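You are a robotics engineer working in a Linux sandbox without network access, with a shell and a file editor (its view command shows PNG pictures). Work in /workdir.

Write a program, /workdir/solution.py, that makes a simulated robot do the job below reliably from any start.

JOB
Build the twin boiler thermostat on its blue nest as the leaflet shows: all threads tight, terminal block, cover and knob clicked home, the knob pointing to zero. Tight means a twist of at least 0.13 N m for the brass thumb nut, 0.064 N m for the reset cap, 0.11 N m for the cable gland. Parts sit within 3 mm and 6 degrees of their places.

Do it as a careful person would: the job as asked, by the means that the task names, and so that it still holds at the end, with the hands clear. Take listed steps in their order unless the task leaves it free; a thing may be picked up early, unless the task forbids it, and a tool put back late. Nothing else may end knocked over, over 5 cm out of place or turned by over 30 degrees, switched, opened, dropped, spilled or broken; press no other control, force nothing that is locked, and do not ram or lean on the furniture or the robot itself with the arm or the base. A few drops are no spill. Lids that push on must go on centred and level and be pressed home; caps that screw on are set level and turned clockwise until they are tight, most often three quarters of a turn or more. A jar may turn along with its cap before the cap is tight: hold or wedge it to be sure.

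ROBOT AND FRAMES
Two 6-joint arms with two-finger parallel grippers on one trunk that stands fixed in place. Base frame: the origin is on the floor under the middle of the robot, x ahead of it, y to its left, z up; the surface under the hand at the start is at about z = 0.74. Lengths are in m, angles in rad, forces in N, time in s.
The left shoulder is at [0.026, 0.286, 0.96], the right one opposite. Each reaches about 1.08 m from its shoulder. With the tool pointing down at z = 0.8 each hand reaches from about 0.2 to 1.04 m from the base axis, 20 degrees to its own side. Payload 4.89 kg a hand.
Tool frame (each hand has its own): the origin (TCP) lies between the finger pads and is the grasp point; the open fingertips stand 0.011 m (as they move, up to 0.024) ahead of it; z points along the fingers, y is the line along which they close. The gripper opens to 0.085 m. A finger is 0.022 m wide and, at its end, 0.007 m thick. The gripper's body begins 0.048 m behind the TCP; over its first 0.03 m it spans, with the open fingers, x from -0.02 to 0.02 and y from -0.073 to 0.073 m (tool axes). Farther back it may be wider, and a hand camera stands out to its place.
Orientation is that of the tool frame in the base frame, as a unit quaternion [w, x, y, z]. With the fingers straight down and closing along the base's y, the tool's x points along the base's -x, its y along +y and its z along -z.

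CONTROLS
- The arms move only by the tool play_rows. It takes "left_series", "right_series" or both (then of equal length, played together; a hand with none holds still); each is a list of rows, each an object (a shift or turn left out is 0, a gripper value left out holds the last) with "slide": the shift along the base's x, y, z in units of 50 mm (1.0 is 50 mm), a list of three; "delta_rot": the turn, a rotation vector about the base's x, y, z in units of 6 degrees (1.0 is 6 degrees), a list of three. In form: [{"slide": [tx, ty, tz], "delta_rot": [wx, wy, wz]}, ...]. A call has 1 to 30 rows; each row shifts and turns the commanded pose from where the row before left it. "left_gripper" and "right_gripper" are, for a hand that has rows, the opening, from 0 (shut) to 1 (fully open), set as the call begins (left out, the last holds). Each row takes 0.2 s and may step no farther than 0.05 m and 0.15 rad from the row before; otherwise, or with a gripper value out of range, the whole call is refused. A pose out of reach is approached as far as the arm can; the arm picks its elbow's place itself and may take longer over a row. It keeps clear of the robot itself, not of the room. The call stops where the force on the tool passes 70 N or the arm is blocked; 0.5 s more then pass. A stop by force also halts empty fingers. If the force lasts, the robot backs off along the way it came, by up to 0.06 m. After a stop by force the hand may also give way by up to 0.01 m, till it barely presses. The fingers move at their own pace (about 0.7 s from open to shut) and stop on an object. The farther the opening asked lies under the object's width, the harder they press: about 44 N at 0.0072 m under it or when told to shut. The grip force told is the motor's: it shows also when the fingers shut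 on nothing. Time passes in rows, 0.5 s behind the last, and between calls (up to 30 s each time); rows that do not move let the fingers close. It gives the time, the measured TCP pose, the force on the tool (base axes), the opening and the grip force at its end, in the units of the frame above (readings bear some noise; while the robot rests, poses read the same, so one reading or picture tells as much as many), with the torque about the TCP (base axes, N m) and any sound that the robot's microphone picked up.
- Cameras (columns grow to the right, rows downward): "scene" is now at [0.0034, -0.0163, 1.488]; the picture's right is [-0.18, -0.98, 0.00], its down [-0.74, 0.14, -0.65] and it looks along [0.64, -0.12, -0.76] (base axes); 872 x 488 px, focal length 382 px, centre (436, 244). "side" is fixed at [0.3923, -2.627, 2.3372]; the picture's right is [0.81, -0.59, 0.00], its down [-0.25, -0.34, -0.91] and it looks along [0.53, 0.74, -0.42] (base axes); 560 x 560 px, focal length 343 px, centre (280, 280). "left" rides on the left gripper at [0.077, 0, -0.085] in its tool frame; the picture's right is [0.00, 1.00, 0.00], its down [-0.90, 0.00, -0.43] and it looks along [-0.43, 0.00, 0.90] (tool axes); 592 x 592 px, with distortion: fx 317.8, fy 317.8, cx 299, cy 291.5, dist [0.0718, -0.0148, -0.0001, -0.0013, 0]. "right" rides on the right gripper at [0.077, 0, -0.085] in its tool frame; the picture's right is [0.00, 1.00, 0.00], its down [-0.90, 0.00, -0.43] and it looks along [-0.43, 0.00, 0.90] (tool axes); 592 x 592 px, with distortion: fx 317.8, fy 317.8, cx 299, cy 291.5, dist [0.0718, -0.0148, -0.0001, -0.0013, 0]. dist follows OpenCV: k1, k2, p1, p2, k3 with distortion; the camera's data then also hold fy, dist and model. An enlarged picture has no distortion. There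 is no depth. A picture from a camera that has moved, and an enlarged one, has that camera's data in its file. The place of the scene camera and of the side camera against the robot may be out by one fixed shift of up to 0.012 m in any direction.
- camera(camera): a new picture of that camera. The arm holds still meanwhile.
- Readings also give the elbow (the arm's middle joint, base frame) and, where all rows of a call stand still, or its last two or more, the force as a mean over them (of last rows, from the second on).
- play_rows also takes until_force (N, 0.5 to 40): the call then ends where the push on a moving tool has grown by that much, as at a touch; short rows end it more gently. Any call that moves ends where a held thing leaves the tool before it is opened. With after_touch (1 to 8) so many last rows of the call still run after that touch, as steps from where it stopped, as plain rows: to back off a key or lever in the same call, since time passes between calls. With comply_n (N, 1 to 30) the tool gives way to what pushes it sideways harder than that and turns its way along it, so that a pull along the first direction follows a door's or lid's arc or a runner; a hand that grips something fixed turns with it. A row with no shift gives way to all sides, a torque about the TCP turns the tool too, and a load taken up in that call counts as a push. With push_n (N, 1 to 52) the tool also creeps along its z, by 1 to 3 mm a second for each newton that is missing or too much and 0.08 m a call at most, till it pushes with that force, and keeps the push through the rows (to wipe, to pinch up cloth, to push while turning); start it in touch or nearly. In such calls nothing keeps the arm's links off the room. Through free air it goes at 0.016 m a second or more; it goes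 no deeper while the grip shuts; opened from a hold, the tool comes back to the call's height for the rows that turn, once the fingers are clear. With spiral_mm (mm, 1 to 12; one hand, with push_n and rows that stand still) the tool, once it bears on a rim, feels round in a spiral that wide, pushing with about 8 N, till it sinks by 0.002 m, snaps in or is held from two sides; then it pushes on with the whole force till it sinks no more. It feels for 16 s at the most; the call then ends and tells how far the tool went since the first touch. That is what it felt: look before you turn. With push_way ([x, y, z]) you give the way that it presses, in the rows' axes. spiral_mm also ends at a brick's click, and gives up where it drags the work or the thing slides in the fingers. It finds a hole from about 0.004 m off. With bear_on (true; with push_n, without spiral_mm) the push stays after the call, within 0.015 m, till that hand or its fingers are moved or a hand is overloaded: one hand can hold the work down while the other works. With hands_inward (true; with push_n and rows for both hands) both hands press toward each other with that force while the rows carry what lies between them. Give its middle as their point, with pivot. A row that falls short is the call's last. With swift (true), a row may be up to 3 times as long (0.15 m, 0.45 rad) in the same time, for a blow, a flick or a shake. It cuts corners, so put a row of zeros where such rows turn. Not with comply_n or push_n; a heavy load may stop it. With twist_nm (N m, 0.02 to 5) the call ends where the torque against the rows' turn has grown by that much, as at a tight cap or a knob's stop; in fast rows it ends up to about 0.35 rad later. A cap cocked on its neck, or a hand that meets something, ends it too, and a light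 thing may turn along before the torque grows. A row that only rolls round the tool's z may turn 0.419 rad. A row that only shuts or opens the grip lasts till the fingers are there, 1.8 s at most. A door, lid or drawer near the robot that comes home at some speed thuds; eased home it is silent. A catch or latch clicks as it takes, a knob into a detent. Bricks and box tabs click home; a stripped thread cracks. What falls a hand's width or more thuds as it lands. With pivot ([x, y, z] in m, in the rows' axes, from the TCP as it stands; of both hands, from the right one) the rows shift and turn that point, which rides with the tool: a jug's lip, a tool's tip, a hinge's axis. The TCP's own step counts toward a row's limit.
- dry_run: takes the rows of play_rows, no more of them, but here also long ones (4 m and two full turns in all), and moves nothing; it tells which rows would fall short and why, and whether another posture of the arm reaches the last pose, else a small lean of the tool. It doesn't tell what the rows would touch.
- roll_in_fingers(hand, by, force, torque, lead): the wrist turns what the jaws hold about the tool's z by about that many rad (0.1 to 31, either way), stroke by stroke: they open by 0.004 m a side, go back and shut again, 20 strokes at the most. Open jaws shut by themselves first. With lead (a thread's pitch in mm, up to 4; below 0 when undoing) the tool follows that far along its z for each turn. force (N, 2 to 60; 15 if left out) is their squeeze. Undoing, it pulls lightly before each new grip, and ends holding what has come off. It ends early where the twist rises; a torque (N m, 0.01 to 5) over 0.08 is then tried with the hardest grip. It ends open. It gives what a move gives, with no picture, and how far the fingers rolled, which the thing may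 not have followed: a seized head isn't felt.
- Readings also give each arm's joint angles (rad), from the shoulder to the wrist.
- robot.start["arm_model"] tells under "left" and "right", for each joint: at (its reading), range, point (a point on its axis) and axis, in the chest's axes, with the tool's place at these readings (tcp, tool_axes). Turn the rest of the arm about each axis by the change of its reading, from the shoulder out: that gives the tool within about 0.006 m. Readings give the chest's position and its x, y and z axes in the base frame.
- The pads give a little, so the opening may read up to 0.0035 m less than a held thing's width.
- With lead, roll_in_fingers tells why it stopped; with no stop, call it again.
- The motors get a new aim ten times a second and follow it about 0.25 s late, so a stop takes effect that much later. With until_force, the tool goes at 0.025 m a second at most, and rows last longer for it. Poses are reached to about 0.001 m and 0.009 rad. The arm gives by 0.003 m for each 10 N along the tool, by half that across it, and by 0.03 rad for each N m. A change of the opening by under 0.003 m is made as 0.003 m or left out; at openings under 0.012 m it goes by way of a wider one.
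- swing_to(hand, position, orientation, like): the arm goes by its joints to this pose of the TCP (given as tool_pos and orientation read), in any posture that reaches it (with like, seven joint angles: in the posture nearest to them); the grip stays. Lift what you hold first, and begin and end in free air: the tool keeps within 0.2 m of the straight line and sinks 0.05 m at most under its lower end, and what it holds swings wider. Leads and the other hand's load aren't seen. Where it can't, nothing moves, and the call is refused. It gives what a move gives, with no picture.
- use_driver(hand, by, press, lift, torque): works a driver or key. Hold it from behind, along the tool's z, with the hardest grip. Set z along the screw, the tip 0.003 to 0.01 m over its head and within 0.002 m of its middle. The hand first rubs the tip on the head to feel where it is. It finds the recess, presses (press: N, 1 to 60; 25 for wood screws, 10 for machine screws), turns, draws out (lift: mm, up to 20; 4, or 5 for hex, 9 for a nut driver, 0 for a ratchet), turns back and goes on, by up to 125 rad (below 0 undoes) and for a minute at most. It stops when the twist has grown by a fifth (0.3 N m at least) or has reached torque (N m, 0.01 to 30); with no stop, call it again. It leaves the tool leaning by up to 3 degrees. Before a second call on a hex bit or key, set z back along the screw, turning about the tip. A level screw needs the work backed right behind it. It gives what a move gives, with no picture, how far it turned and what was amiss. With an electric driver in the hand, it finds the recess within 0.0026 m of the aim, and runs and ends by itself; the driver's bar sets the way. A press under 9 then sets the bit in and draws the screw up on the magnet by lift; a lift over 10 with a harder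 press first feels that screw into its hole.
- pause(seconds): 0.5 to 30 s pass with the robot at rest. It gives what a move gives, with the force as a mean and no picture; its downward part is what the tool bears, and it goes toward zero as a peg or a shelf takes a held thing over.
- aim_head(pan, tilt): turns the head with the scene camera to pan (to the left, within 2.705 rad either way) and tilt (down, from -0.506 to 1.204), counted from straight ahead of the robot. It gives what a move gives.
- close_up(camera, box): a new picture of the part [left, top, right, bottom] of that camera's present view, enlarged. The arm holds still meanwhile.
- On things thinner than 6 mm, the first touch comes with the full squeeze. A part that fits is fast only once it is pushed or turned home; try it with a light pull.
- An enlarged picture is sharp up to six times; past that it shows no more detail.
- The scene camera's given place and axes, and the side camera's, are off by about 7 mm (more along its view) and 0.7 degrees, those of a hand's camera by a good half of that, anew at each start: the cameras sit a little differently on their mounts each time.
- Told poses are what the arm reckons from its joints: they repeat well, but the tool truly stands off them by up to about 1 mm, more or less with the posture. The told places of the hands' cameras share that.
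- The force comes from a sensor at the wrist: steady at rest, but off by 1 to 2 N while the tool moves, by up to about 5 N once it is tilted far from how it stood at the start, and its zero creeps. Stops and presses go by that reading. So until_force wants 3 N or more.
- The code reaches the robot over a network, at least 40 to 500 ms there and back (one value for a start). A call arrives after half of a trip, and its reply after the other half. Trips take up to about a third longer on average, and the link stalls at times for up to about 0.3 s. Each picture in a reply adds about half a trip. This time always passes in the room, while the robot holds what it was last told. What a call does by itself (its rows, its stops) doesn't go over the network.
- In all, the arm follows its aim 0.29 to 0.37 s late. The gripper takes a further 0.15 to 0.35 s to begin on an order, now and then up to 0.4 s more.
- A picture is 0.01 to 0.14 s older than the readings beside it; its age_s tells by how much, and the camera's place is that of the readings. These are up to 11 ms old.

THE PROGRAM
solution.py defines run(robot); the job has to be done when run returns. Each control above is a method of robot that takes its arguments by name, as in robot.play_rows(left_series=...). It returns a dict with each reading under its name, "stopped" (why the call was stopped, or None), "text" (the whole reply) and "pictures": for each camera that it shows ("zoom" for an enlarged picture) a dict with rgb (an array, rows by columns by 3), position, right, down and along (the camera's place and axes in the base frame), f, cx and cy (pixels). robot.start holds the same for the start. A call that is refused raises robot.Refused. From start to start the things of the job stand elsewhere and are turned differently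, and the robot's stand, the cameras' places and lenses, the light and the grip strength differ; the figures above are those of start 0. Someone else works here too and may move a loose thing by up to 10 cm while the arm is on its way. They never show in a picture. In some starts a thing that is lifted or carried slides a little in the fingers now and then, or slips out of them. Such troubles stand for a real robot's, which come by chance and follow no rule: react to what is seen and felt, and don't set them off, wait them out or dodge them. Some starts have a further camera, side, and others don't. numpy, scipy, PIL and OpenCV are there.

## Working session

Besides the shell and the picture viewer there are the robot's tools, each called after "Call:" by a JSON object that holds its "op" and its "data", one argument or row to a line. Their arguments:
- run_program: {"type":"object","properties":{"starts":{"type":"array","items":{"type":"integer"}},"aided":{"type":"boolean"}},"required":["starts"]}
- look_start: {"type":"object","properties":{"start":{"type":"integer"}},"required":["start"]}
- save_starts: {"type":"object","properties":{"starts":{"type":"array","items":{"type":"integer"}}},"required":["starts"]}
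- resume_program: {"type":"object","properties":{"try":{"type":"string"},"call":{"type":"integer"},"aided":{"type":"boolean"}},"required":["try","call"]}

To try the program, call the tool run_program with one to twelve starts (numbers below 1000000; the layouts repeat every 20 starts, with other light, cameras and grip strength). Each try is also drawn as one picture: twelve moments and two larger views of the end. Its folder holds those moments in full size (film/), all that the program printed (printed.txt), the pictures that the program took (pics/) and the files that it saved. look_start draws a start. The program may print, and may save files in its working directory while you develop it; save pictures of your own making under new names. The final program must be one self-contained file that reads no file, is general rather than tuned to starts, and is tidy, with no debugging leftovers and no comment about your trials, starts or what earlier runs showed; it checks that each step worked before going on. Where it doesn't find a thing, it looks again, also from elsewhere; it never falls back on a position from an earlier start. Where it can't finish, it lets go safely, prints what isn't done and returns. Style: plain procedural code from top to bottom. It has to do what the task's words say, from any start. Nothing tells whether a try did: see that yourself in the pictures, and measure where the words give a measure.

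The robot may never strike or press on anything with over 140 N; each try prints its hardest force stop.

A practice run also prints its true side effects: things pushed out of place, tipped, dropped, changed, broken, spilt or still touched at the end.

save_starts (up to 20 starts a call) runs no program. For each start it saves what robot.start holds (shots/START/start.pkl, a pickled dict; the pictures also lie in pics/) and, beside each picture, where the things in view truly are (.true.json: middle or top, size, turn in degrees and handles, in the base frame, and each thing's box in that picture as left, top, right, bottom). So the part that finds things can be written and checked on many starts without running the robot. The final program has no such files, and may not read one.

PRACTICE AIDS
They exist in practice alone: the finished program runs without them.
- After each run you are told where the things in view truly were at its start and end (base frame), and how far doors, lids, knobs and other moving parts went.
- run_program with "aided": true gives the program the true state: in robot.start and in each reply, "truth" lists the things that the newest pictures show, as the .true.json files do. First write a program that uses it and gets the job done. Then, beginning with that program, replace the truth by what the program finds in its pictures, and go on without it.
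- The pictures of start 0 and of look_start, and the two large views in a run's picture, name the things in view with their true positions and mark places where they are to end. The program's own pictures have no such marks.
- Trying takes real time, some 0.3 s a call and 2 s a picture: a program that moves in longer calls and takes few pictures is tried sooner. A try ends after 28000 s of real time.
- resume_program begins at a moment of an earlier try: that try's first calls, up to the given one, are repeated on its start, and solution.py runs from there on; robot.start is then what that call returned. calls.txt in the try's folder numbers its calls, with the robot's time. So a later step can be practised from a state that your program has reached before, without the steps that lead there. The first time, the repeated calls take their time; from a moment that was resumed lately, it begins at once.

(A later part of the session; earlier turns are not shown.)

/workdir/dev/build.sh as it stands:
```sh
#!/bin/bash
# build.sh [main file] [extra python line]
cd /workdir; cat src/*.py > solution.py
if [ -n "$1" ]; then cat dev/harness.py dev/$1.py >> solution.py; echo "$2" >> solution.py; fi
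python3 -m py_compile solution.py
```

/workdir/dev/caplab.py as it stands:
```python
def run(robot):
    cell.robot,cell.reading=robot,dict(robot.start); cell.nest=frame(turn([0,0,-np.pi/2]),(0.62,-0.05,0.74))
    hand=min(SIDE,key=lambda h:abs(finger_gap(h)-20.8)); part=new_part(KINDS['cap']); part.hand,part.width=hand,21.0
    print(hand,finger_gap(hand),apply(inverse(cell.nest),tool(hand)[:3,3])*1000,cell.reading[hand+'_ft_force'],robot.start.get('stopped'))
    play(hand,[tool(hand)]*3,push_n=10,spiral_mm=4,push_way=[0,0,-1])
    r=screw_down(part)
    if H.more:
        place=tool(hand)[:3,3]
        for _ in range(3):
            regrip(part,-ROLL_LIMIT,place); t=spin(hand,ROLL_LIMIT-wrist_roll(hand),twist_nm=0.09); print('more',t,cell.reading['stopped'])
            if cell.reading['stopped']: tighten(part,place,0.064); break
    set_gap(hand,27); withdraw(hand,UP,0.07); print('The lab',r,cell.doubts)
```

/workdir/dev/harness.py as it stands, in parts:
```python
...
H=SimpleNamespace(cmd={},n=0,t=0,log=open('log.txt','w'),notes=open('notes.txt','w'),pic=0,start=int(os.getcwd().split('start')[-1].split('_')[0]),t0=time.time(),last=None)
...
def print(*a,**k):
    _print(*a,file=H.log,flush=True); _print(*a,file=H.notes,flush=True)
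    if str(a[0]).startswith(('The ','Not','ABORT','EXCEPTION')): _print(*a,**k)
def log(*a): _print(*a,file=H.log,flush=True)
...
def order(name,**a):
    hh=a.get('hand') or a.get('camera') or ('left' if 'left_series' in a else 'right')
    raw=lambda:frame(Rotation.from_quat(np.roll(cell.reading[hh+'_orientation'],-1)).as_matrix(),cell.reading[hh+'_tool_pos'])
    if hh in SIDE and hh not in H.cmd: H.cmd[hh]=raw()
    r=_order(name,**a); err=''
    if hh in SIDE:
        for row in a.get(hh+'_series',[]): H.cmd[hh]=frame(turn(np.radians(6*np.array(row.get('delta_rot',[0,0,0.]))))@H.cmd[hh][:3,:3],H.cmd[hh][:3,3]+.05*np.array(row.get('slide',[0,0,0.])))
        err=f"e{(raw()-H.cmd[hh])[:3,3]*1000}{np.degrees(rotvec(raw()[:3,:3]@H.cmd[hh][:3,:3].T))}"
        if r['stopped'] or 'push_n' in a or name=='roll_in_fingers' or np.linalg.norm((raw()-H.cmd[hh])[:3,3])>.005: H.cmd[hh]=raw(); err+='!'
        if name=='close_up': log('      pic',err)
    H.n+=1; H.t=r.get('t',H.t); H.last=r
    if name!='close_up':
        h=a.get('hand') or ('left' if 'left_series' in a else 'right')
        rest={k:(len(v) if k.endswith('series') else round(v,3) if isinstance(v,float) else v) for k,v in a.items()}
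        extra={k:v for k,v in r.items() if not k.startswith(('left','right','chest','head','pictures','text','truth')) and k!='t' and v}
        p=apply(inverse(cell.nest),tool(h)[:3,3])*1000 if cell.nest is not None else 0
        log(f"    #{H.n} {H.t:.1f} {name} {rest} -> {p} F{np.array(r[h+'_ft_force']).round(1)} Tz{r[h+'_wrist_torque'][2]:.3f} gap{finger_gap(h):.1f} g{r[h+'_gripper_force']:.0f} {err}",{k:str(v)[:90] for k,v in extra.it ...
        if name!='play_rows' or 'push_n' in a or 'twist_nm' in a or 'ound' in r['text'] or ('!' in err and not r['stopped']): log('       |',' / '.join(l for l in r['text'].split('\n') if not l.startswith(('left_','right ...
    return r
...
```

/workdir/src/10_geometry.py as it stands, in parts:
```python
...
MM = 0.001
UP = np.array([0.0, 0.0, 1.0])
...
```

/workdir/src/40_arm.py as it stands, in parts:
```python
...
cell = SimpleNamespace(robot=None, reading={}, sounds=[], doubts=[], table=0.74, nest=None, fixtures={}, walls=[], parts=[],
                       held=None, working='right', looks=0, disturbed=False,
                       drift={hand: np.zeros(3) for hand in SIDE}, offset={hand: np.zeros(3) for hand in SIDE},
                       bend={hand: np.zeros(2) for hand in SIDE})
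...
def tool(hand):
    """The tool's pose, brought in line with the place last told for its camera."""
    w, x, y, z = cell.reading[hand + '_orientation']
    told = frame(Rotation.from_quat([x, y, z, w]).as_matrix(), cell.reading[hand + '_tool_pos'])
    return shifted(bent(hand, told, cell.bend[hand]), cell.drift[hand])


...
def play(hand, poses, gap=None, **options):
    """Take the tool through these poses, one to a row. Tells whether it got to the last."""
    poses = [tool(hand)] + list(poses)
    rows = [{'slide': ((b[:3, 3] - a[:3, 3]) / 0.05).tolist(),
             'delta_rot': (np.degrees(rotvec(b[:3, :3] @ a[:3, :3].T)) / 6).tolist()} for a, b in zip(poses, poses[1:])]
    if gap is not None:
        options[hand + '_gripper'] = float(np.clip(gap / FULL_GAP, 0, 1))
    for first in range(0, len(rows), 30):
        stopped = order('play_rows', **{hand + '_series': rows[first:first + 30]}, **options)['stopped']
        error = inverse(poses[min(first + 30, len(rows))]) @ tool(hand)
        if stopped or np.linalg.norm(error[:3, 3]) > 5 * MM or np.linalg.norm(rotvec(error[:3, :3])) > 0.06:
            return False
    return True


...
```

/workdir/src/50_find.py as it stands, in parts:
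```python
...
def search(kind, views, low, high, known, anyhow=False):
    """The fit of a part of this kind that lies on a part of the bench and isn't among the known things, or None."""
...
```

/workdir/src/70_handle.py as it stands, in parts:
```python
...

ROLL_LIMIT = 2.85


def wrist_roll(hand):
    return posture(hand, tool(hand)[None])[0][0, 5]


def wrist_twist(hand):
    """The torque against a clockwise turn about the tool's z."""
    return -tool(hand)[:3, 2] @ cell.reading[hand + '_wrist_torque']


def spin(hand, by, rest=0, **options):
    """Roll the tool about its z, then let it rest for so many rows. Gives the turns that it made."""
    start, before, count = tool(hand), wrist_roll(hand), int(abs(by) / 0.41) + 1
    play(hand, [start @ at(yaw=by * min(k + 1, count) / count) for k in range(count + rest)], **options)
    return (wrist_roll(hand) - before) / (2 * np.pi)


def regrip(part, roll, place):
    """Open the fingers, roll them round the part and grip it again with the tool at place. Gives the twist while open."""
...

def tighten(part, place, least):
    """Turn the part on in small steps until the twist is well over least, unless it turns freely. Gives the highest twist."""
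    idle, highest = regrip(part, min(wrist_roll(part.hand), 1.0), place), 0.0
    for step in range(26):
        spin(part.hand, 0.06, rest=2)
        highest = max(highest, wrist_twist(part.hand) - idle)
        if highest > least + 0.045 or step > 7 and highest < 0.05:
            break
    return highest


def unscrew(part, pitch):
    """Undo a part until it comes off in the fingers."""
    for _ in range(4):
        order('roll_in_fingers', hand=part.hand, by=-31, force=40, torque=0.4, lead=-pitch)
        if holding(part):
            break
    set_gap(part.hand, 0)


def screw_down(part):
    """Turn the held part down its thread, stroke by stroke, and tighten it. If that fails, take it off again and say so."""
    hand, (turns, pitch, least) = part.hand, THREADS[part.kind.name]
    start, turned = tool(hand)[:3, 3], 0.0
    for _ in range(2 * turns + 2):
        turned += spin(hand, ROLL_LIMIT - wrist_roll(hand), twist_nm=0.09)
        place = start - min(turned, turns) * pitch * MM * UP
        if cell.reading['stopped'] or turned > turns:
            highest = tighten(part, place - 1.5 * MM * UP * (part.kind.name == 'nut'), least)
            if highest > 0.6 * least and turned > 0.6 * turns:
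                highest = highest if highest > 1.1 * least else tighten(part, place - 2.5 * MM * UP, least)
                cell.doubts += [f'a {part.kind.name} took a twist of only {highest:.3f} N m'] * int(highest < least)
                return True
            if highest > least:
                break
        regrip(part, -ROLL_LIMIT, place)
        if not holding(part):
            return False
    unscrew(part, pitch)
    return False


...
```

Call:
{"op": "resume_program", "data": {
  "try": "032_start121",
  "call": 706
}}

```text
start 121: the program ran to its end; ended at 1345 s after 62 calls; force stops 0; side effects: none; picture: runs/033_start121/film.png
truly, at the start (base frame, m): thermostat chassis middle [0.511, 0.02, 0.78], turned 151.0 degrees; bulb sensor middle [0.852, 0.282, 0.751], turned 7.0 degrees; ceramic switch deck middle [0.792, 0.454, 0.755], turned -79.0 degrees; copper contact blade middle [0.45, 0.303, 0.744], turned 128.0 degrees; return spring middle [0.522, -0.459, 0.747], turned 74.0 degrees; bulb sensor middle [0.693, 0.007, 0.751], turned 57.0 degrees; ceramic switch deck middle [0.606, 0.213, 0.755], turned 150.0 degrees; push pin middle [0.779, 0.039, 0.75], turned 63.0 degrees; copper contact blade middle [0.636, 0.112, 0.744], turned -57.0 degrees; return spring middle [0.75, -0.25, 0.747], turned 152.0 degrees; spindle bridge middle [0.784, -0.154, 0.758], turned 87.0 degrees; dial bezel middle [0.641, -0.471, 0.744], turned 159.0 degrees; terminal block middle [0.476, -0.311, 0.748], turned 30.0 degrees; brass thumb nut middle [0.461, -0.103, 0.745], turned -136.0 degrees; brass thumb nut middle [0.549, -0.064, 0.745], turned -152.0 degrees; thermostat cover middle [0.827, -0.425, 0.769], turned 13.0 degrees
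truly, at the end (base frame, m): thermostat chassis middle [0.62, -0.05, 0.845], turned -90.0 degrees; bulb sensor middle [0.62, -0.063, 0.791], turned -33.0 degrees; ceramic switch deck middle [0.62, -0.063, 0.847], turned -90.0 degrees; copper contact blade middle [0.62, -0.062, 0.855], turned 90.0 degrees; bulb sensor middle [0.62, -0.015, 0.791], turned 90.0 degrees; ceramic switch deck middle [0.62, -0.015, 0.847], turned -90.0 degrees; push pin middle [0.62, -0.015, 0.84], turned -12.0 degrees; copper contact blade middle [0.62, -0.015, 0.855], turned 90.0 degrees; return spring middle [0.619, -0.079, 0.859], turned -148.0 degrees; spindle bridge middle [0.62, -0.039, 0.885], turned -90.0 degrees; dial bezel middle [0.641, -0.471, 0.744], turned 159.0 degrees; brass thumb nut middle [0.62, -0.098, 0.875], turned -73.0 degrees; brass thumb nut middle [0.62, 0.022, 0.875], turned -100.0 degrees; thermostat cover middle [0.62, -0.05, 0.854], turned -90.0 degrees; pointer knob middle [0.521, -0.132, 0.75], turned -87.0 degrees; reset cap middle [0.62, -0.062, 0.895], turned -174.0 degrees
The lab True []
```

```bash
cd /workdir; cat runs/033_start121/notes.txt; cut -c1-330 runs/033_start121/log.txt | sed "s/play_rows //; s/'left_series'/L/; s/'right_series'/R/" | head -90
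```

```text
right 20.9 [ 11.1   1.2 181.8] [0.1, 0.4, 0.1] stopped in row 5 (right hand): the force on the tool changed by as much as was asked; the commanded pose now lies on the row's line, as far along as the tool got
      tighten cap 0.037 calls12
      tighten cap 0.109 calls20
      screw cap True turned 4.07
more 0.01722578195380386 stopped in row 2 (right hand): the torque grew by the amount asked; the commanded pose is now the measured one
      tighten cap 0.130 calls6
The lab True []
right 20.9 [ 11.1   1.2 181.8] [0.1, 0.4, 0.1] stopped in row 5 (right hand): the force on the tool changed by as much as was asked; the commanded pose now lies on the row's line, as far along as the tool got
    #1 1237.8 {R: 3, 'push_n': 10, 'spiral_mm': 4, 'push_way': [0, 0, -1]} -> [ 12.7   1.1 179.9] F[-4.  17.   7.1] Tz0.010 gap20.9 g48 e[-0.1 -1.6 -1.9][0.89 0.23 0.23]! {'the right tool went since the first touch': '[0.0005, -0.0018, 0.0]'}
       | right joints allow a turn about the tool's z of: [2.967, -3.142] / the right tool went since the first touch: [0.0005, -0.0018, 0.0]
    #2 1239.9 {R: 7, 'twist_nm': 0.09} -> [ 13.3   1.3 180. ] F[-4.5 12.1  7.5] Tz0.020 gap20.9 g47 e[ 0.2 -0.6  0.1][ 1.25  0.2  -0.12] 
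       | right joints allow a turn about the tool's z of: [0.175, -5.76]
    #3 1242.0 {R: 1, 'right_gripper': 0.312} -> [ 12.8   0.9 179.8] F[ 0.1  0.6 -0.4] Tz0.030 gap26.7 g0 e[-0.2 -0.1 -0.1][ 0.78 -0.2  -0.12] 
    #4 1245.5 {R: 14} -> [ 16.5   2.5 176.8] F[-0.9  5.5  1.1] Tz0.000 gap27.3 g3 e[ 1.4 -3.8 -3.1][ 1.26 -0.19 -0.01]! 
       | right joints allow a turn about the tool's z of: [5.934, -0.175]
    #5 1247.4 {R: 3, 'right_gripper': 0.153} -> [ 13.1   1.3 179.3] F[ 1.3  5.8 -0.7] Tz-0.010 gap20.3 g47 e[ 0.2  -0.4  -0.16][ 0.   -0.11 -0.23] 
    #6 1251.3 {R: 14, 'twist_nm': 0.09} -> [ 12.6   1.6 178.8] F[ 2.1  8.5 -1.1] Tz-0.020 gap20.3 g47 e[ 0.5   0.1  -0.66][ 0.22 -0.09 -0.47] 
       | right joints allow a turn about the tool's z of: [0.175, -5.76]
    #7 1253.0 {R: 1, 'right_gripper': 0.312} -> [ 13.1   1.7 178.5] F[0.1 0.3 0. ] Tz0.020 gap26.4 g0 e[ 0.6  -0.4  -0.96][ 0.32 -0.05 -0.62] 
    #8 1256.5 {R: 14} -> [ 14.7   1.9 178.9] F[-0.2  0.1  0. ] Tz-0.010 gap26.4 g0 e[ 0.8  -2.   -0.56][-0.04  0.09 -0.41] 
    #9 1258.5 {R: 3, 'right_gripper': 0.153} -> [ 12.6   1.  179.5] F[0.3 3.1 1.7] Tz0.020 gap21.2 g47 e[ 0.7  -1.9   0.38][ 0.07  0.1  -0.41] 
    #10 1262.0 {R: 14, 'twist_nm': 0.09} -> [ 12.5   1.  178.4] F[ 0.8  2.5 -0.1] Tz0.020 gap20.9 g47 e[ 0.7  -1.8  -0.72][-0.37 -0.73 -0.66] 
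       | right joints allow a turn about the tool's z of: [0.175, -5.76]
    #11 1263.3 {R: 1, 'right_gripper': 0.312} -> [ 13.5   0.8 179.3] F[ 0.   0.3 -0.2] Tz0.000 gap26.7 g0 e[ 0.5  -2.8   0.18][-0.45 -0.15 -0.5 ] 
    #12 1266.8 {R: 14} -> [ 13.4   0.6 179. ] F[ 0.1 -0.1 -0.4] Tz0.020 gap26.7 g0 e[ 0.3  -2.7  -0.12][-0.44 -0.2  -0.15] 
    #13 1268.1 {R: 3, 'right_gripper': 0.153} -> [ 12.3   1.  177.8] F[-0.3  0.1  2.6] Tz0.010 gap20.9 g47 e[ 0.2  -2.3   0.04][-0.45 -0.19 -0.6 ] 
    #14 1272.0 {R: 14, 'twist_nm': 0.09} -> [ 12.6   1.3 177. ] F[ 1.   0.5 -0.4] Tz0.030 gap20.3 g46 e[ 0.5  -2.6  -0.76][-0.67 -0.71 -0.61] 
       | right joints allow a turn about the tool's z of: [0.175, -5.76]
    #15 1273.3 {R: 1, 'right_gripper': 0.312} -> [ 12.7   1.2 177. ] F[ 0.3  0.  -0.2] Tz0.010 gap26.7 g0 e[ 0.4  -2.7  -0.76][ 0.01 -0.23 -0.6 ] 
    #16 1275.0 {R: 5} -> [ 12.7   1.2 176.9] F[-0.3  0.1 -0.3] Tz0.010 gap26.7 g0 e[ 0.4  -2.7  -0.86][ 0.2  -0.09 -0.28] 
    #17 1277.6 {R: 3, 'right_gripper': 0.153} -> [ 12.7   1.2 176.9] F[-0.4 -0.2 -0.5] Tz0.020 gap20.9 g48 e[ 0.5  -2.7  -0.86][ 0.2  -0.09 -0.28] 
    #18 1278.8 {R: 3} -> [ 12.7   1.1 176.9] F[-0.2 -0.3 -0.2] Tz0.020 gap20.9 g48 e[ 0.4  -2.7  -0.86][ 0.2  -0.16 -0.32] 
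    #19 1280.1 {R: 3} -> [ 12.7   1.1 176.9] F[ 0.3  0.1 -0.3] Tz0.050 gap20.9 g48 e[ 0.4  -2.7  -0.86][ 0.08 -0.19 -0.48] 
    #20 1281.4 {R: 3} -> [ 12.7   1.  176.9] F[-0.4 -0.3 -0.4] Tz0.030 gap20.9 g48 e[ 0.3  -2.7  -0.86][ 0.02 -0.36 -0.24] 
    #21 1282.7 {R: 3} -> [ 12.7   1.1 176.9] F[-0.2 -0.3 -0.2] Tz0.010 gap20.9 g47 e[ 0.4  -2.7  -0.86][ 0.08 -0.21 -0.59] 
    #22 1284.0 {R: 3} -> [ 12.7   1.  176.9] F[ 0.4  0.  -0.2] Tz0.020 gap20.9 g48 e[ 0.3  -2.7  -0.86][-0.04 -0.48 -0.49] 
    #23 1285.3 {R: 3} -> [ 12.8   1.1 176.9] F[-0.2 -0.3 -0.6] Tz0.010 gap20.9 g47 e[ 0.4  -2.8  -0.86][ 0.03 -0.33 -0.28] 
    #24 1286.6 {R: 3} -> [ 12.8   1.  176.9] F[-0.8  0.1 -0.4] Tz0.030 gap20.9 g48 e[ 0.3  -2.8  -0.86][-0.05 -0.5  -0.18] 
    #25 1287.9 {R: 3} -> [ 12.8   1.  176.9] F[-0.5  0.1 -0.4] Tz0.020 gap20.9 g48 e[ 0.3  -2.8  -0.86][-0.03 -0.45 -0.44] 
    #26 1289.2 {R: 3} -> [ 12.8   1.1 176.9] F[-0.1  0.  -0.3] Tz0.000 gap20.9 g47 e[ 0.4  -2.8  -0.86][-0.04 -0.25 -0.3 ] 
      tighten cap 0.037 calls12
    #27 1290.5 {R: 1, 'right_gripper': 0.312} -> [ 12.8   1.1 176.9] F[-0.1  0.1 -0.3] Tz0.010 gap26.4 g0 e[ 0.4  -2.8  -0.86][-0.04 -0.25 -0.3 ] 
    #28 1293.4 {R: 11} -> [ 12.7   1.1 177.3] F[-0.2 -0.1 -0.2] Tz0.020 gap26.4 g0 e[ 0.4  -2.7  -0.46][-0.51 -0.06 -0.22] 
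    #29 1295.3 {R: 3, 'right_gripper': 0.153} -> [ 12.6   1.2 177.4] F[-0.5 -0.1  2.3] Tz0.010 gap20.9 g47 e[ 0.5  -2.6   0.04][-0.51 -0.06 -0.33] 
    #30 1298.9 {R: 14, 'twist_nm': 0.09} -> [ 12.5   1.6 176.7] F[ 0.1  0.2 -0.1] Tz0.010 gap20.9 g47 e[ 0.9  -2.5  -0.66][-0.41 -0.43 -0.39] 
       | right joints allow a turn about the tool's z of: [0.175, -5.76]
    #31 1300.3 {R: 1, 'right_gripper': 0.312} -> [ 12.4   1.8 176.8] F[ 0.2  0.  -0.1] Tz0.000 gap26.7 g0 e[ 1.1  -2.4  -0.56][-0.08 -0.32 -0.38] 
    #32 1302.0 {R: 5} -> [ 12.5   1.7 176.9] F[0.7 0.2 0. ] Tz-0.010 gap26.7 g0 e[ 1.   -2.5  -0.46][-0.01 -0.13 -0.27] 
    #33 1303.8 {R: 3, 'right_gripper': 0.153} -> [ 12.1   0.6 177.1] F[ 0.2 -0.1 -0.4] Tz0.000 gap21.2 g48 e[ 0.5  -1.9  -0.26][-0.01 -0.13 -0.38] 
    #34 1305.1 {R: 3} -> [ 12.2   0.5 177.1] F[ 0.1  0.5 -0.2] Tz0.040 gap21.2 g48 e[ 0.4  -2.   -0.26][ 0.11 -0.11 -0.46] 
    #35 1306.4 {R: 3} -> [ 12.1   0.5 177.1] F[ 0.2  0.6 -0.2] Tz0.020 gap21.2 g48 e[ 0.4  -1.9  -0.26][ 0.05 -0.28 -0.21] 
    #36 1307.7 {R: 3} -> [ 12.1   0.5 177.1] F[0.  0.1 0.1] Tz0.010 gap21.2 g48 e[ 0.4  -1.9  -0.26][-0.09 -0.29 -0.16] 
    #37 1309.0 {R: 3} -> [ 12.1   0.5 177.1] F[ 0.   0.3 -0.1] Tz0.020 gap21.2 g48 e[ 0.4  -1.9  -0.26][-0.07 -0.47 -0.63] 
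    #38 1310.3 {R: 3} -> [ 12.1   0.6 177.1] F[-0.2 -0.1  0.1] Tz0.030 gap20.9 g48 e[ 0.5  -1.9  -0.26][ 0.03 -0.22 -0.36] 
    #39 1311.6 {R: 3} -> [ 12.1   0.5 177. ] F[0.1 0.4 0.1] Tz0.030 gap20.9 g47 e[ 0.4  -1.9  -0.36][-0.06 -0.37 -0.16] 
    #40 1312.9 {R: 3} -> [ 12.1   0.5 177. ] F[-0.4  0.5 -0.3] Tz0.030 gap20.9 g48 e[ 0.4  -1.9  -0.36][-0.16 -0.52 -0.16] 
    #41 1314.2 {R: 3} -> [ 12.2   0.6 177. ] F[-0.1  0.2 -0.2] Tz0.020 gap20.9 g48 e[ 0.5  -2.   -0.36][ 0.07 -0.32 -0.47] 
    #42 1315.5 {R: 3} -> [ 12.1   0.5 177. ] F[-0.1  0.3  0.1] Tz0.020 gap20.9 g48 e[ 0.4  -1.9  -0.36][-0.04 -0.48 -0.5 ] 
    #43 1316.9 {R: 3} -> [ 12.1   0.5 177. ] F[0.1 0.4 0.1] Tz0.000 gap20.9 g47 e[ 0.4  -1.9  -0.36][-0.19 -0.46 -0.44] 
    #44 1318.2 {R: 3} -> [ 12.1   0.6 177. ] F[0.2 0.1 0. ] Tz0.020 gap20.9 g47 e[ 0.5  -1.9  -0.36][-0.17 -0.41 -0.21] 
    #45 1319.5 {R: 3} -> [ 12.2   0.6 177. ] F[-0.5  0.1 -0.3] Tz0.010 gap20.9 g48 e[ 0.5  -2.   -0.36][-0.06 -0.43 -0.44] 
    #46 1320.8 {R: 3} -> [ 12.1   0.7 177. ] F[-0.1  0.1  0. ] Tz0.050 gap20.9 g47 e[ 0.6  -1.9  -0.36][-0.12 -0.33 -0.17] 
    #47 1322.1 {R: 3} -> [ 12.1   0.7 177. ] F[ 0.2 -0.3 -0.4] Tz0.040 gap20.9 g48 e[ 0.6  -1.9  -0.36][-0.16 -0.37 -0.39] 
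    #48 1323.3 {R: 3} -> [ 12.2   0.7 177. ] F[-0.2  0.  -0.5] Tz0.060 gap20.9 g48 e[ 0.6  -2.   -0.36][ 0.04 -0.33 -0.43] 
    #49 1324.6 {R: 3} -> [ 12.1   0.7 177. ] F[-0.2  0.  -0.1] Tz0.080 gap20.9 g47 e[ 0.6  -1.9  -0.36][-0.17 -0.55 -0.4 ] 
    #50 1325.9 {R: 3} -> [ 12.1   0.7 177. ] F[ 0.1  0.  -0.1] Tz0.090 gap20.9 g48 e[ 0.6  -1.9  -0.36][-0.23 -0.43 -0.45] 
      tighten cap 0.109 calls20
      screw cap True turned 4.07
    #51 1327.2 {R: 1, 'right_gripper': 0.312} -> [ 12.1   0.7 177. ] F[ 0.3  0.1 -0.2] Tz0.000 gap26.4 g0 e[ 0.6  -1.9  -0.36][-0.23 -0.43 -0.45] 
    #52 1330.3 {R: 12} -> [ 12.6   0.8 176.6] F[-0.1 -0.1 -0.2] Tz0.020 gap26.4 g0 e[ 0.7  -2.4  -0.76][-0.32  0.02 -0.25] 
    #53 1332.8 {R: 3, 'right_gripper': 0.153} -> [ 12.3   0.8 177. ] F[0.1 0.  0. ] Tz0.000 gap20.9 g47 e[ 0.8  -2.6  -0.76][-0.31  0.03 -0.7 ] 
    #54 1333.8 {R: 14, 'twist_nm': 0.09} -> [ 12.2   0.7 177. ] F[ 0.5 -0.1 -0.3] Tz-0.070 gap21.2 g47 e[ 0.7  -2.5  -0.76][  0.27   1.43 -40.5 ]! {'stopped': 'stopped in row 2 (right hand): the torque grew by the amount asked; the commanded pose is ', 'stopped in row 2 (right hand)': 'the torque grew by t
       | right joints allow a turn about the tool's z of: [5.76, -0.175] / stopped in row 2 (right hand): the torque grew by the amount asked; the commanded pose is now the measured one
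more 0.01722578195380386 stopped in row 2 (right hand): the torque grew by the amount asked; the commanded pose is now the measured one
    #55 1335.5 {R: 1, 'right_gripper': 0.312} -> [ 12.2   0.7 177. ] F[ 0.   0.1 -0.4] Tz0.000 gap26.7 g0 e[0. 0. 0.][-0.   -0.01  0.34] 
    #56 1336.4 {R: 1} -> [ 12.2   0.7 177. ] F[ 0.   0.2 -0.3] Tz0.010 gap26.7 g0 e[0. 0. 0.][-0.01 -0.02  0.69] 
    #57 1338.1 {R: 3, 'right_gripper': 0.153} -> [ 12.2   0.7 177.1] F[-0.1  0.2 -0.2] Tz0.000 gap21.2 g47 e[ 0.  -0.1  0.1][-0.01 -0.02  0.69] 
    #58 1339.4 {R: 3} -> [ 12.2   0.7 177.1] F[-0.3  0.  -0.3] Tz0.100 gap21.2 g47 e[ 0.  -0.1  0.1][-0.04 -0.19  0.56] 
    #59 1340.7 {R: 3} -> [ 12.2   0.6 177. ] F[-0.2 -0.4 -0.1] Tz0.110 gap21.2 g48 e[-0.1 -0.1  0. ][-0.08 -0.24  0.68] 
    #60 1342.0 {R: 3} -> [ 12.2   0.6 177. ] F[-0.3 -0.3 -0.2] Tz0.140 gap21.2 g47 e[-0.1 -0.1  0. ][-0.14 -0.41  0.77] 
      tighten cap 0.130 calls6
    #61 1343.3 {R: 1, 'right_gripper': 0.318} -> [ 12.2   0.6 177.1] F[ 0.1  0.1 -0.3] Tz0.030 gap26.4 g0 e[-0.1 -0.1  0.1][-0.25 -0.39  0.3 ] 
    #62 1345.4 {R: 7} -> [ 12.8   0.7 247. ] F[-0.3  0.1 -0.4] Tz0.000 gap26.4 g0 e[ 0.  -0.7 -0. ][-0.25 -0.39  0.3 ] 
The lab True []
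```

```bash
cd /workdir; cat > dev/twists.py <<'E'
import re,glob,sys,numpy as np
out={'nut':[],'gland':[],'cap':[]}; idle=[]
for f in sorted(sum((glob.glob(f'runs/{r}_*/log.txt') for r in sys.argv[1:]),[])):
    L=[l for l in open(f) if re.match(r'\s+#\d+',l) or l.lstrip().startswith('tighten')]
    for i,l in enumerate(L):
        m=re.match(r'\s+tighten (\w+) ([\d.]+) calls(\d+)',l)
        if m:
            n=int(m[3]); T=[float(re.search(r'Tz(-?[\d.]+)',x)[1]) for x in L[i-n:i] if 'Tz' in x]
            out[m[1]].append((f.split('/')[1][-9:],float(m[2]),T)); idle.append(T[0]-T[1])
print('noise',np.std(idle)/2**.5)
for k,v in out.items():
    print(k,len(v))
    for n,h,T in v[-34:]: print('  ',n,h,' '.join(f'{round(100*t)}' for t in T[:2]),'|',' '.join(f'{round(100*t)}' for t in T[2:]))
E
python3 dev/twists.py 024 026 028 029 030 | cut -c1-150
```

```text
noise 0.008760698634311333
nut 58
   6_start92 0.209 1 1 | 0 15 13 13 12 22
   6_start92 0.251 2 2 | 2 18 10 16 12 13 17 27
   6_start93 0.181 2 1 | -1 13 12 16 17 19
   6_start93 0.207 2 0 | -16 11 16 21
   6_start94 0.202 0 1 | -2 11 15 13 13 17 21
   6_start94 0.19 0 -1 | 1 4 4 10 12 12 13 11 11 13 16 18
   _start101 0.184 0 1 | 3 12 10 15 16 19
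   _start101 0.21 0 1 | -1 22
   _start102 0.181 2 2 | 2 13 16 17 20
   _start102 0.18 2 3 | 1 13 12 17 18 21
   8_start95 0.179 2 1 | 1 15 19
   8_start95 0.229 2 2 | 6 14 14 17 18 25
   8_start96 0.18 1 1 | 3 12 13 11 16 19
   8_start96 0.197 1 2 | 1 10 11 16 13 12 17 16 17 16 19 17 16 16 11 13 14 19 17 16 13 14 15 17 22
   8_start99 0.188 -1 -4 | -5 7 11 10 13 15
   8_start99 0.18 -1 -2 | -1 5 9 14 16
   _start103 0.193 2 2 | 2 15 15 21
   _start103 0.21 2 0 | -3 11 12 17 21
   _start104 0.2 -1 0 | -3 15 11 13 17 20
   _start104 0.192 0 0 | -7 7 13 15 19
   _start105 0.181 0 1 | 0 10 12 14 19
   _start105 0.207 1 1 | 2 11 14 15 16 16 22
   _start106 0.03 -1 -1 | -1 1 2 1 -3 1 1 1 1 1
   _start106 0.21 -1 -1 | -2 3 4 9 8 10 10 20
   _start106 0.191 -1 -1 | 2 7 7 15 18
   _start107 0.194 -2 -2 | -4 11 14 17
   _start108 0.192 0 -1 | -1 12 10 13 11 16 18
   _start108 0.19 0 -3 | 9 4 11 7 12 11 14 11 16
   _start109 0.198 1 2 | -3 10 12 11 15 19 19 22
   _start109 0.193 0 0 | -2 10 12 11 11 13 19
   _start110 0.197 2 0 | 2 8 10 13 11 14 20
   _start110 0.18 0 2 | -1 13 11 14 20
   _start105 0.201 1 1 | 3 8 10 11 12 16 16 21
   _start105 0.191 0 0 | 2 19
gland 25
   4_start79 0.16 0 1 | 0 12 15 17
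   4_start80 0.181 -1 0 | -3 13 14 18
   4_start81 0.191 3 0 | 1 15 19
   4_start82 0.169 -1 -2 | -3 13 15
   4_start83 0.169 2 2 | 3 14 15 17 19
   4_start84 0.161 3 3 | 2 8 12 14 15 19
   4_start85 0.18 -1 0 | 0 11 15 18
   6_start87 0.16 2 2 | 1 16 18
   6_start88 0.191 0 0 | 1 8 11 14 15 19
   6_start89 0.16 0 0 | -1 14 15 16
   6_start90 0.16 -1 -1 | -1 11 13 15
   6_start91 0.17 -3 -2 | -1 11 15
   6_start93 0.16 1 3 | 2 15 19
   _start102 0.169 1 2 | 2 15 17 17 19
   8_start95 0.18 0 2 | -5 16 20
   8_start96 0.16 2 2 | 0 18
   _start103 0.18 1 1 | 2 5 13 19
   _start104 0.192 1 0 | 0 13 15 19
   _start105 0.179 0 -1 | -4 17
   _start106 0.18 -1 -2 | -2 13 16
   _start108 0.18 -2 -1 | 1 17
   _start109 0.169 1 0 | -3 17
   _start110 0.159 2 2 | 2 12 15 18
   _start105 0.161 -1 -2 | 9 12 14
   _start105 0.17 0 -1 | -1 13 16
cap 29
   4_start79 0.111 1 0 | 0 9 11
   4_start80 0.13 0 -1 | -2 12
   4_start81 0.111 0 2 | 3 10 11 13
   4_start82 0.109 -2 -4 | -2 2 5 7
   4_start83 0.24 3 3 | 1 9 11 12 13 27
   4_start84 0.11 4 1 | 2 6 7 9 10 11 10 12
   4_start85 0.03 -1 0 | -1 2 3 2 3 2 1 -1 2 0
   4_start85 0.36 1 1 | 0 8 9 9 11 12 37
   6_start87 0.11 3 2 | 1 8 9 12 12 13
   6_start88 0.022 -1 1 | 0 2 2 1 2 1 1 1 2 3
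   6_start88 0.11 0 1 | 1 9 10 11 12
   6_start89 0.12 1 0 | -1 12
   6_start90 0.02 -1 -1 | -2 1 0 1 1 0 0 0 1 -1
   6_start90 0.112 -1 -2 | -2 5 7 9
   6_start91 0.13 1 -1 | -1 3 5 7 8 9 12
   6_start93 0.121 0 0 | 3 9 10 12
   _start102 0.11 0 3 | 2 9 11 12 13 14
   8_start95 0.131 2 1 | 4 14
   8_start96 0.111 1 0 | 2 11
   _start103 0.11 0 2 | 2 8 10 12 12 8 13
   _start104 0.121 0 0 | 1 9 12
   _start105 0.121 0 0 | 1 4 6 8 10 10 10 12
   _start106 0.12 0 0 | -1 5 6 7 9 10 12
   _start108 0.028 -1 -1 | -3 2 0 0 -1 -1 -2 1 0 0
   _start108 0.129 -1 -2 | -1 8 11
   _start109 0.34 -2 2 | 1 11 12 12 36
   _start110 0.13 3 3 | 3 16
   _start105 0.111 -1 0 | 0 7 9 10 11
   _start105 0.11 -1 0 | -1 11
```

```bash
cd /workdir; python3 - <<'E'
p='src/70_handle.py'; s=open(p).read()
a=s.index('def tighten('); b=s.index('def unscrew(')
s=s[:a]+'''def tighten(part, place, goal):
    """Turn the part on in small steps until the twist passes goal. Gives the highest twist, or 0 if the part turns freely."""
    idle, twists = regrip(part, min(wrist_roll(part.hand), 1.0), place), []
    for step in range(26):
        spin(part.hand, 0.06, rest=2)
        twists.append(wrist_twist(part.hand) - idle)
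        if twists[-1] > goal:
            break
        if step > 7 and np.mean(twists[-4:]) < 0.045:
            return 0.0
    return max(twists)


'''+s[b:]
old=s[s.index("    start, turned = tool(hand)[:3, 3], 0.0\n"):s.index("        regrip(part, -ROLL_LIMIT, place)\n")]
new='''    start, turned, goal = tool(hand)[:3, 3], 0.0, least + 0.045
    for _ in range(2 * turns + 3):
        turned += spin(hand, ROLL_LIMIT - wrist_roll(hand), twist_nm=0.09)
        place = start - min(turned, turns) * pitch * MM * UP
        if cell.reading['stopped'] or turned > turns:
            highest = tighten(part, place - 1.5 * MM * UP * (part.kind.name == 'nut'), goal)
            if 0 < highest <= goal:
                highest = max(highest, tighten(part, place - 2.5 * MM * UP, goal))
'''
print(old)
E
sed -n '/^def screw_down/,/^def clicked/p' src/70_handle.py | head -5
```

```text
    start, turned = tool(hand)[:3, 3], 0.0
    for _ in range(2 * turns + 2):
        turned += spin(hand, ROLL_LIMIT - wrist_roll(hand), twist_nm=0.09)
        place = start - min(turned, turns) * pitch * MM * UP
        if cell.reading['stopped'] or turned > turns:
            highest = tighten(part, place - 1.5 * MM * UP * (part.kind.name == 'nut'), least)
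            if highest > 0.6 * least and turned > 0.6 * turns:
                highest = highest if highest > 1.1 * least else tighten(part, place - 2.5 * MM * UP, least)
                cell.doubts += [f'a {part.kind.name} took a twist of only {highest:.3f} N m'] * int(highest < least)
                return True
            if highest > least:
                break

def screw_down(part):
    """Turn the held part down its thread, stroke by stroke, and tighten it. If that fails, take it off again and say so."""
    hand, (turns, pitch, least) = part.hand, THREADS[part.kind.name]
    start, turned = tool(hand)[:3, 3], 0.0
    for _ in range(2 * turns + 2):
```

```bash
cd /workdir; python3 - <<'E'
p='src/70_handle.py'; s=open(p).read()
a=s.index('def tighten('); b=s.index('def unscrew(')
s=s[:a]+'''def tighten(part, place, goal):
    """Turn the part on in small steps until the twist passes goal. Gives the highest twist, or 0 if the part turns freely."""
    idle, twists = regrip(part, min(wrist_roll(part.hand), 1.0), place), []
    for step in range(26):
        spin(part.hand, 0.06, rest=2)
        twists.append(wrist_twist(part.hand) - idle)
        if twists[-1] > goal:
            break
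        if step > 7 and np.mean(twists[-4:]) < 0.045:
            return 0.0
    return max(twists)


'''+s[b:]
old=s[s.index("    start, turned = tool(hand)[:3, 3], 0.0\n"):s.index("        regrip(part, -ROLL_LIMIT, place)\n")]
new='''    start, turned, goal = tool(hand)[:3, 3], 0.0, least + TWIST_MARGIN
    for _ in range(2 * turns + 3):
        turned += spin(hand, ROLL_LIMIT - wrist_roll(hand), twist_nm=0.09)
        place = start - min(turned, turns) * pitch * MM * UP
        if cell.reading['stopped'] or turned > turns:
            highest = tighten(part, place - 1.5 * MM * UP * (part.kind.name == 'nut'), goal)
            if 0 < highest <= goal:
                highest = tighten(part, place - 2.5 * MM * UP, goal)
            if highest > min(goal, SLIP_TWIST):
                if turned > 0.6 * turns:
                    return True
                break
'''
s=s.replace(old,new).replace('ROLL_LIMIT = 2.85\n','''ROLL_LIMIT = 2.85
TWIST_MARGIN = 0.045  # N m over what counts as tight, for the noise of the wrist's sensor
SLIP_TWIST = 0.15  # N m from which the fingers may slip round a nut
''')
open(p,'w').write(s)
E
sed -n '/^ROLL_LIMIT/,/^def clicked/p' src/70_handle.py; grep -n "  # " src/*.py | head; grep -n "tighten\|screw_down" dev/mock.py; dev/build.sh caplab 'H.more=0'
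```

```text
ROLL_LIMIT = 2.85
TWIST_MARGIN = 0.045  # N m over what counts as tight, for the noise of the wrist's sensor
SLIP_TWIST = 0.15  # N m from which the fingers may slip round a nut


def wrist_roll(hand):
    return posture(hand, tool(hand)[None])[0][0, 5]


def wrist_twist(hand):
    """The torque against a clockwise turn about the tool's z."""
    return -tool(hand)[:3, 2] @ cell.reading[hand + '_wrist_torque']


def spin(hand, by, rest=0, **options):
    """Roll the tool about its z, then let it rest for so many rows. Gives the turns that it made."""
    start, before, count = tool(hand), wrist_roll(hand), int(abs(by) / 0.41) + 1
    play(hand, [start @ at(yaw=by * min(k + 1, count) / count) for k in range(count + rest)], **options)
    return (wrist_roll(hand) - before) / (2 * np.pi)


def regrip(part, roll, place):
    """Open the fingers, roll them round the part and grip it again with the tool at place. Gives the twist while open."""
    hand = part.hand
    set_gap(hand, part.width + 5.5)
    spin(hand, roll - wrist_roll(hand))
    idle = wrist_twist(hand)
    play(hand, [frame(tool(hand)[:3, :3], place)] * 3, part.width - 8)
    return idle


def tighten(part, place, goal):
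    """Turn the part on in small steps until the twist passes goal. Gives the highest twist, or 0 if the part turns freely."""
    idle, twists = regrip(part, min(wrist_roll(part.hand), 1.0), place), []
    for step in range(26):
        spin(part.hand, 0.06, rest=2)
        twists.append(wrist_twist(part.hand) - idle)
        if twists[-1] > goal:
            break
        if step > 7 and np.mean(twists[-4:]) < 0.045:
            return 0.0
    return max(twists)


def unscrew(part, pitch):
    """Undo a part until it comes off in the fingers."""
    for _ in range(4):
        order('roll_in_fingers', hand=part.hand, by=-31, force=40, torque=0.4, lead=-pitch)
        if holding(part):
            break
    set_gap(part.hand, 0)


def screw_down(part):
    """Turn the held part down its thread, stroke by stroke, and tighten it. If that fails, take it off again and say so."""
    hand, (turns, pitch, least) = part.hand, THREADS[part.kind.name]
    start, turned, goal = tool(hand)[:3, 3], 0.0, least + TWIST_MARGIN
    for _ in range(2 * turns + 3):
        turned += spin(hand, ROLL_LIMIT - wrist_roll(hand), twist_nm=0.09)
        place = start - min(turned, turns) * pitch * MM * UP
        if cell.reading['stopped'] or turned > turns:
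            highest = tighten(part, place - 1.5 * MM * UP * (part.kind.name == 'nut'), goal)
            if 0 < highest <= goal:
                highest = tighten(part, place - 2.5 * MM * UP, goal)
            if highest > min(goal, SLIP_TWIST):
                if turned > 0.6 * turns:
                    return True
                break
        regrip(part, -ROLL_LIMIT, place)
        if not holding(part):
            return False
    unscrew(part, pitch)
    return False


def clicked():
src/20_models.py:92:GLAND.corners = GLAND.corners[np.linalg.norm(GLAND.corners[:, :2], axis=1) < 12 * MM]  # It rests on its round body.
src/70_handle.py:155:TWIST_MARGIN = 0.045  # N m over what counts as tight, for the noise of the wrist's sensor
src/70_handle.py:156:SLIP_TWIST = 0.15  # N m from which the fingers may slip round a nut
```

Call:
{"op": "resume_program", "data": {
  "try": "032_start121",
  "call": 706
}}

```text
start 121: the program ran to its end; ended at 1335 s after 54 calls; force stops 0; side effects: none; picture: runs/034_start121/film.png
truly, at the start (base frame, m): thermostat chassis middle [0.511, 0.02, 0.78], turned 151.0 degrees; bulb sensor middle [0.852, 0.282, 0.751], turned 7.0 degrees; ceramic switch deck middle [0.792, 0.454, 0.755], turned -79.0 degrees; copper contact blade middle [0.45, 0.303, 0.744], turned 128.0 degrees; return spring middle [0.522, -0.459, 0.747], turned 74.0 degrees; bulb sensor middle [0.693, 0.007, 0.751], turned 57.0 degrees; ceramic switch deck middle [0.606, 0.213, 0.755], turned 150.0 degrees; push pin middle [0.779, 0.039, 0.75], turned 63.0 degrees; copper contact blade middle [0.636, 0.112, 0.744], turned -57.0 degrees; return spring middle [0.75, -0.25, 0.747], turned 152.0 degrees; spindle bridge middle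 [0.784, -0.154, 0.758], turned 87.0 degrees; dial bezel middle [0.641, -0.471, 0.744], turned 159.0 degrees; terminal block middle [0.476, -0.311, 0.748], turned 30.0 degrees; brass thumb nut middle [0.461, -0.103, 0.745], turned -136.0 degrees; brass thumb nut middle [0.549, -0.064, 0.745], turned -152.0 degrees; thermostat cover middle [0.827, -0.425, 0.769], turned 13.0 degrees
truly, at the end (base frame, m): thermostat chassis middle [0.62, -0.05, 0.845], turned -90.0 degrees; spindle bridge middle [0.62, -0.039, 0.885], turned -90.0 degrees; dial bezel middle [0.641, -0.471, 0.744], turned 159.0 degrees; thermostat cover middle [0.62, -0.05, 0.854], turned -90.0 degrees; pointer knob middle [0.521, -0.132, 0.75], turned -87.0 degrees; reset cap middle [0.62, -0.062, 0.895], turned -101.0 degrees; cable gland middle [0.62, -0.114, 0.898], turned -34.0 degrees; twin thermostat leaflet middle [0.95, -0.112, 0.873], turned -90.0 degrees
The lab True []
```

```bash
cd /workdir; cat runs/034_start121/notes.txt; python3 dev/twists.py 034; grep -e '#[1-9] ' runs/034_start121/log.txt | cut -c1-200| sed "s/play_rows //; s/'left_series'/L/; s/'right_series'/R/"; grep -h "insert \(nut\|gland\|cap\)" runs/0{16,23,24,26,28,29}_*/{notes,printed}.txt 2>/dev/null | grep -v calls1 | head -20
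```

```text
right 20.9 [ 11.1   1.2 181.8] [0.1, 0.4, 0.1] stopped in row 5 (right hand): the force on the tool changed by as much as was asked; the commanded pose now lies on the row's line, as far along as the tool got
      tighten cap 0.000 calls12
      tighten cap 0.000 calls12
      tighten cap 0.131 calls6
      screw cap True turned 4.16
The lab True []
noise 0.006666666666666666
nut 0
gland 0
cap 3
   _start121 0.0 2 0 | 2 0 3 3 3 1 2 2 0 2
   _start121 0.0 3 1 | 1 2 0 2 0 4 3 2 1 1
   _start121 0.131 0 0 | 3 8 9 13
    #1 1237.8 {R: 3, 'push_n': 10, 'spiral_mm': 4, 'push_way': [0, 0, -1]} -> [ 12.7   1.1 179.9] F[-4.  17.   7.1] Tz0.010 gap20.9 g48 e[-0.1 -1.6 -1.9][0.89 0.23 0.23]! {'the 
    #2 1239.9 {R: 7, 'twist_nm': 0.09} -> [ 13.3   1.3 180. ] F[-4.5 12.1  7.5] Tz0.020 gap20.9 g47 e[ 0.2 -0.6  0.1][ 1.25  0.2  -0.12] 
    #3 1242.0 {R: 1, 'right_gripper': 0.312} -> [ 12.8   0.9 179.8] F[ 0.1  0.6 -0.4] Tz0.030 gap26.7 g0 e[-0.2 -0.1 -0.1][ 0.78 -0.2  -0.12] 
    #4 1245.5 {R: 14} -> [ 16.5   2.5 176.8] F[-0.9  5.5  1.1] Tz0.000 gap27.3 g3 e[ 1.4 -3.8 -3.1][ 1.26 -0.19 -0.01]! 
    #5 1247.4 {R: 3, 'right_gripper': 0.153} -> [ 13.2   1.4 179.3] F[ 1.5  5.6 -0.7] Tz0.000 gap20.3 g47 e[ 0.3  -0.5  -0.16][ 0.   -0.11 -0.23] 
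    #6 1251.7 {R: 14, 'twist_nm': 0.09} -> [ 15.3   1.4 179.9] F[-0.7 -0.7  2.1] Tz0.010 gap20.3 g48 e[ 0.3  -2.6   0.44][-0.29 -0.02 -0.35] 
    #7 1253.0 {R: 1, 'right_gripper': 0.312} -> [ 15.2   1.4 178.9] F[ 0.   0.3 -0.3] Tz0.030 gap26.7 g0 e[ 0.3  -2.5  -0.56][-0.26 -0.13 -0.5 ] 
    #8 1256.6 {R: 14} -> [ 15.2   1.9 179.1] F[-0.2 -0.1  0.3] Tz-0.010 gap26.7 g0 e[ 0.8  -2.5  -0.36][-0.2  -0.05 -0.21] 
    #9 1258.5 {R: 3, 'right_gripper': 0.153} -> [ 12.3   0.9 178.6] F[0.1 0.1 0. ] Tz0.020 gap20.9 g47 e[ 0.6  -2.1  -0.32][-0.2  -0.05 -0.21] 
```

```bash
cd /workdir; for f in runs/0{16,23,24,26,28,29,30}_*/log.txt; do grep -A3 "spiral_mm" $f | grep -e spiral_mm -e insert | sed "s/.*-> \[[^]]*\] //; s/Tz.*touch'://" | tr -s ' ' | tr '\n' ' ' | sed 's/F\[/\nF[/g' | sed "s|^F|$(echo $f | cut -c6-18) F|"; done | grep . | cut -c1-190 | head -60
python3 - <<'E'
p='/workdir/dev/caplab.py'; s=open(p).read()
s=s.replace("    r=screw_down(part)\n","    for _ in range(H.ease): play(hand,[tool(hand)]*5,comply_n=2)\n    r=screw_down(part)\n"); open(p,'w').write(s)
E
dev/build.sh caplab 'H.more=0; H.ease=2'
```

```text
016_start60/l F[-2.3 -4. 1.8] '[0.0028, -0.0006, -0.0016]', 'stopped in row 3 (left hand)': 'the held thing left the tool; the commanded pose is now the measured one'}  insert pin False h[13
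016_start60/l F[-0.3 1.3 -0.8] '[-0.001, -0.0009, -0.0001]', 'stopped in row 3 (right hand)': 'it sank and bears again, or is held from two sides; the commanded pose is now the measured'}  i
016_start60/l F[ 7. -0.6 6.7] '[-0.002, -0.002, -0.0001]'}  insert pin True h[-1.01, -1.41] off[-1.93 -2.17] calls2 
016_start60/l F[-2.2 2.6 0. ] '[-0.0012, -0.0015, -0.001]', 'stops so far': '1, the hardest at 70 N', 'stopped in row 3 (right hand)': 'it sank and bears again, or is held from two sides; th
016_start62/l F[-0.3 -0.4 1.3] '[0.0001, 0.0, -0.012]', 'stopped in row 3 (left hand)': 'it sank and bears again, or is held from two sides; the commanded pose is now the measured'}  insert 
016_start62/l F[-0.2 0.8 1.1] '[0.0015, 0.0005, -0.0109]', 'stopped in row 3 (left hand)': 'it sank and bears again, or is held from two sides; the commanded pose is now the measured'}  inse
023_start75/l F[-0.7 0.6 0.2] '[0.0, 0.0008, -0.0066]', 'stopped in row 3 (left hand)': 'it sank and bears again, or is held from two sides; the commanded pose is now the measured'}  insert 
023_start76/l F[-1.4 0. -0.1] '[0.0014, -0.0015, 0.0002]', 'stopped in row 3 (left hand)': 'it sank and bears again, or is held from two sides; the commanded pose is now the measured'}  inse
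023_start77/l F[-1. 0.5 3.3] '[-0.0071, -0.0032, -0.0099]', 'stopped in row 3 (left hand)': 'it sank and bears again, or is held from two sides; the commanded pose is now the measured'}  ins
023_start77/l F[-2.1 -0.8 1.2] '[0.0008, 0.003, -0.0126]', 'stopped in row 3 (left hand)': 'it sank and bears again, or is held from two sides; the commanded pose is now the measured'}  inse
024_start81/l F[-4.5 -1.6 5.8] '[0.0016, -0.0019, -0.0002]'}  insert blade True h[12.04, -0.16] off[ 1.35 -1.74] calls2 
024_start83/l F[0.1 0.2 1.3] '[-0.0037, -0.002, -0.0031]', 'stopped in row 3 (left hand)': 'it sank and bears again, or is held from two sides; the commanded pose is now the measured'}  inse
028_start101/ F[0.3 0.7 1. ] '[0.0011, 0.0, -0.0101]', 'stopped in row 3 (left hand)': 'it sank and bears again, or is held from two sides; the commanded pose is now the measured'}  insert p
028_start102/ F[ 1.6 -1.2 1.2] '[0.0037, 0.0057, -0.0107]', 'stopped in row 3 (left hand)': 'it sank and bears again, or is held from two sides; the commanded pose is now the measured'}  ins
028_start102/ F[ 0.9 -0.6 -0.3] '[0.0025, 0.0064, -0.0094]', 'stopped in row 3 (left hand)': 'it sank and bears again, or is held from two sides; the commanded pose is now the measured'}  in
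028_start99/l F[2.1 0.8 5.2] '[-0.0013, 0.0001, -0.0013]'}  insert bridge True h[10.41, -1.19] off[-1.21 0.24] calls2 
029_start103/ F[-1.4 0.5 -1.2] '[0.0005, 0.0012, -0.0058]', 'stopped in row 3 (right hand)': 'it sank and bears again, or is held from two sides; the commanded pose is now the measured'}  in
029_start109/ F[-0.9 0.8 2.3] '[-0.0007, -0.0014, -0.0055]', 'stopped in row 3 (right hand)': 'it sank and bears again, or is held from two sides; the commanded pose is now the measured'}  i
029_start109/ F[-9.8 -5.4 9.9] '[0.0039, 0.0002, 0.0005]'}  insert bridge True h[-0.34, 0.06] off[2.94 0. ] calls2 
029_start110/ F[-2.5 2.6 7.4] '[-0.0014, 0.0003, -0.0013]'}  insert pin True h[9.56, -1.34] off[0.04 0.22] calls2 
030_start105/ F[0.9 0.6 1.1] '[0.0, -0.001, 0.0]', 'stopped in row 3 (left hand)': 'it sank and bears again, or is held from two sides; the commanded pose is now the measured'}  insert nut T
030_start105/ F[-0.4 -0.3 0.2] '[0.0007, 0.0008, 0.0]', 'stopped in row 3 (right hand)': 'it sank and bears again, or is held from two sides; the commanded pose is now the measured'}  insert
030_start105/ F[-1.1 -1.2 1.6] '[0.0008, 0.0001, -0.0001]', 'stopped in row 3 (right hand)': 'it sank and bears again, or is held from two sides; the commanded pose is now the measured'}  in
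```

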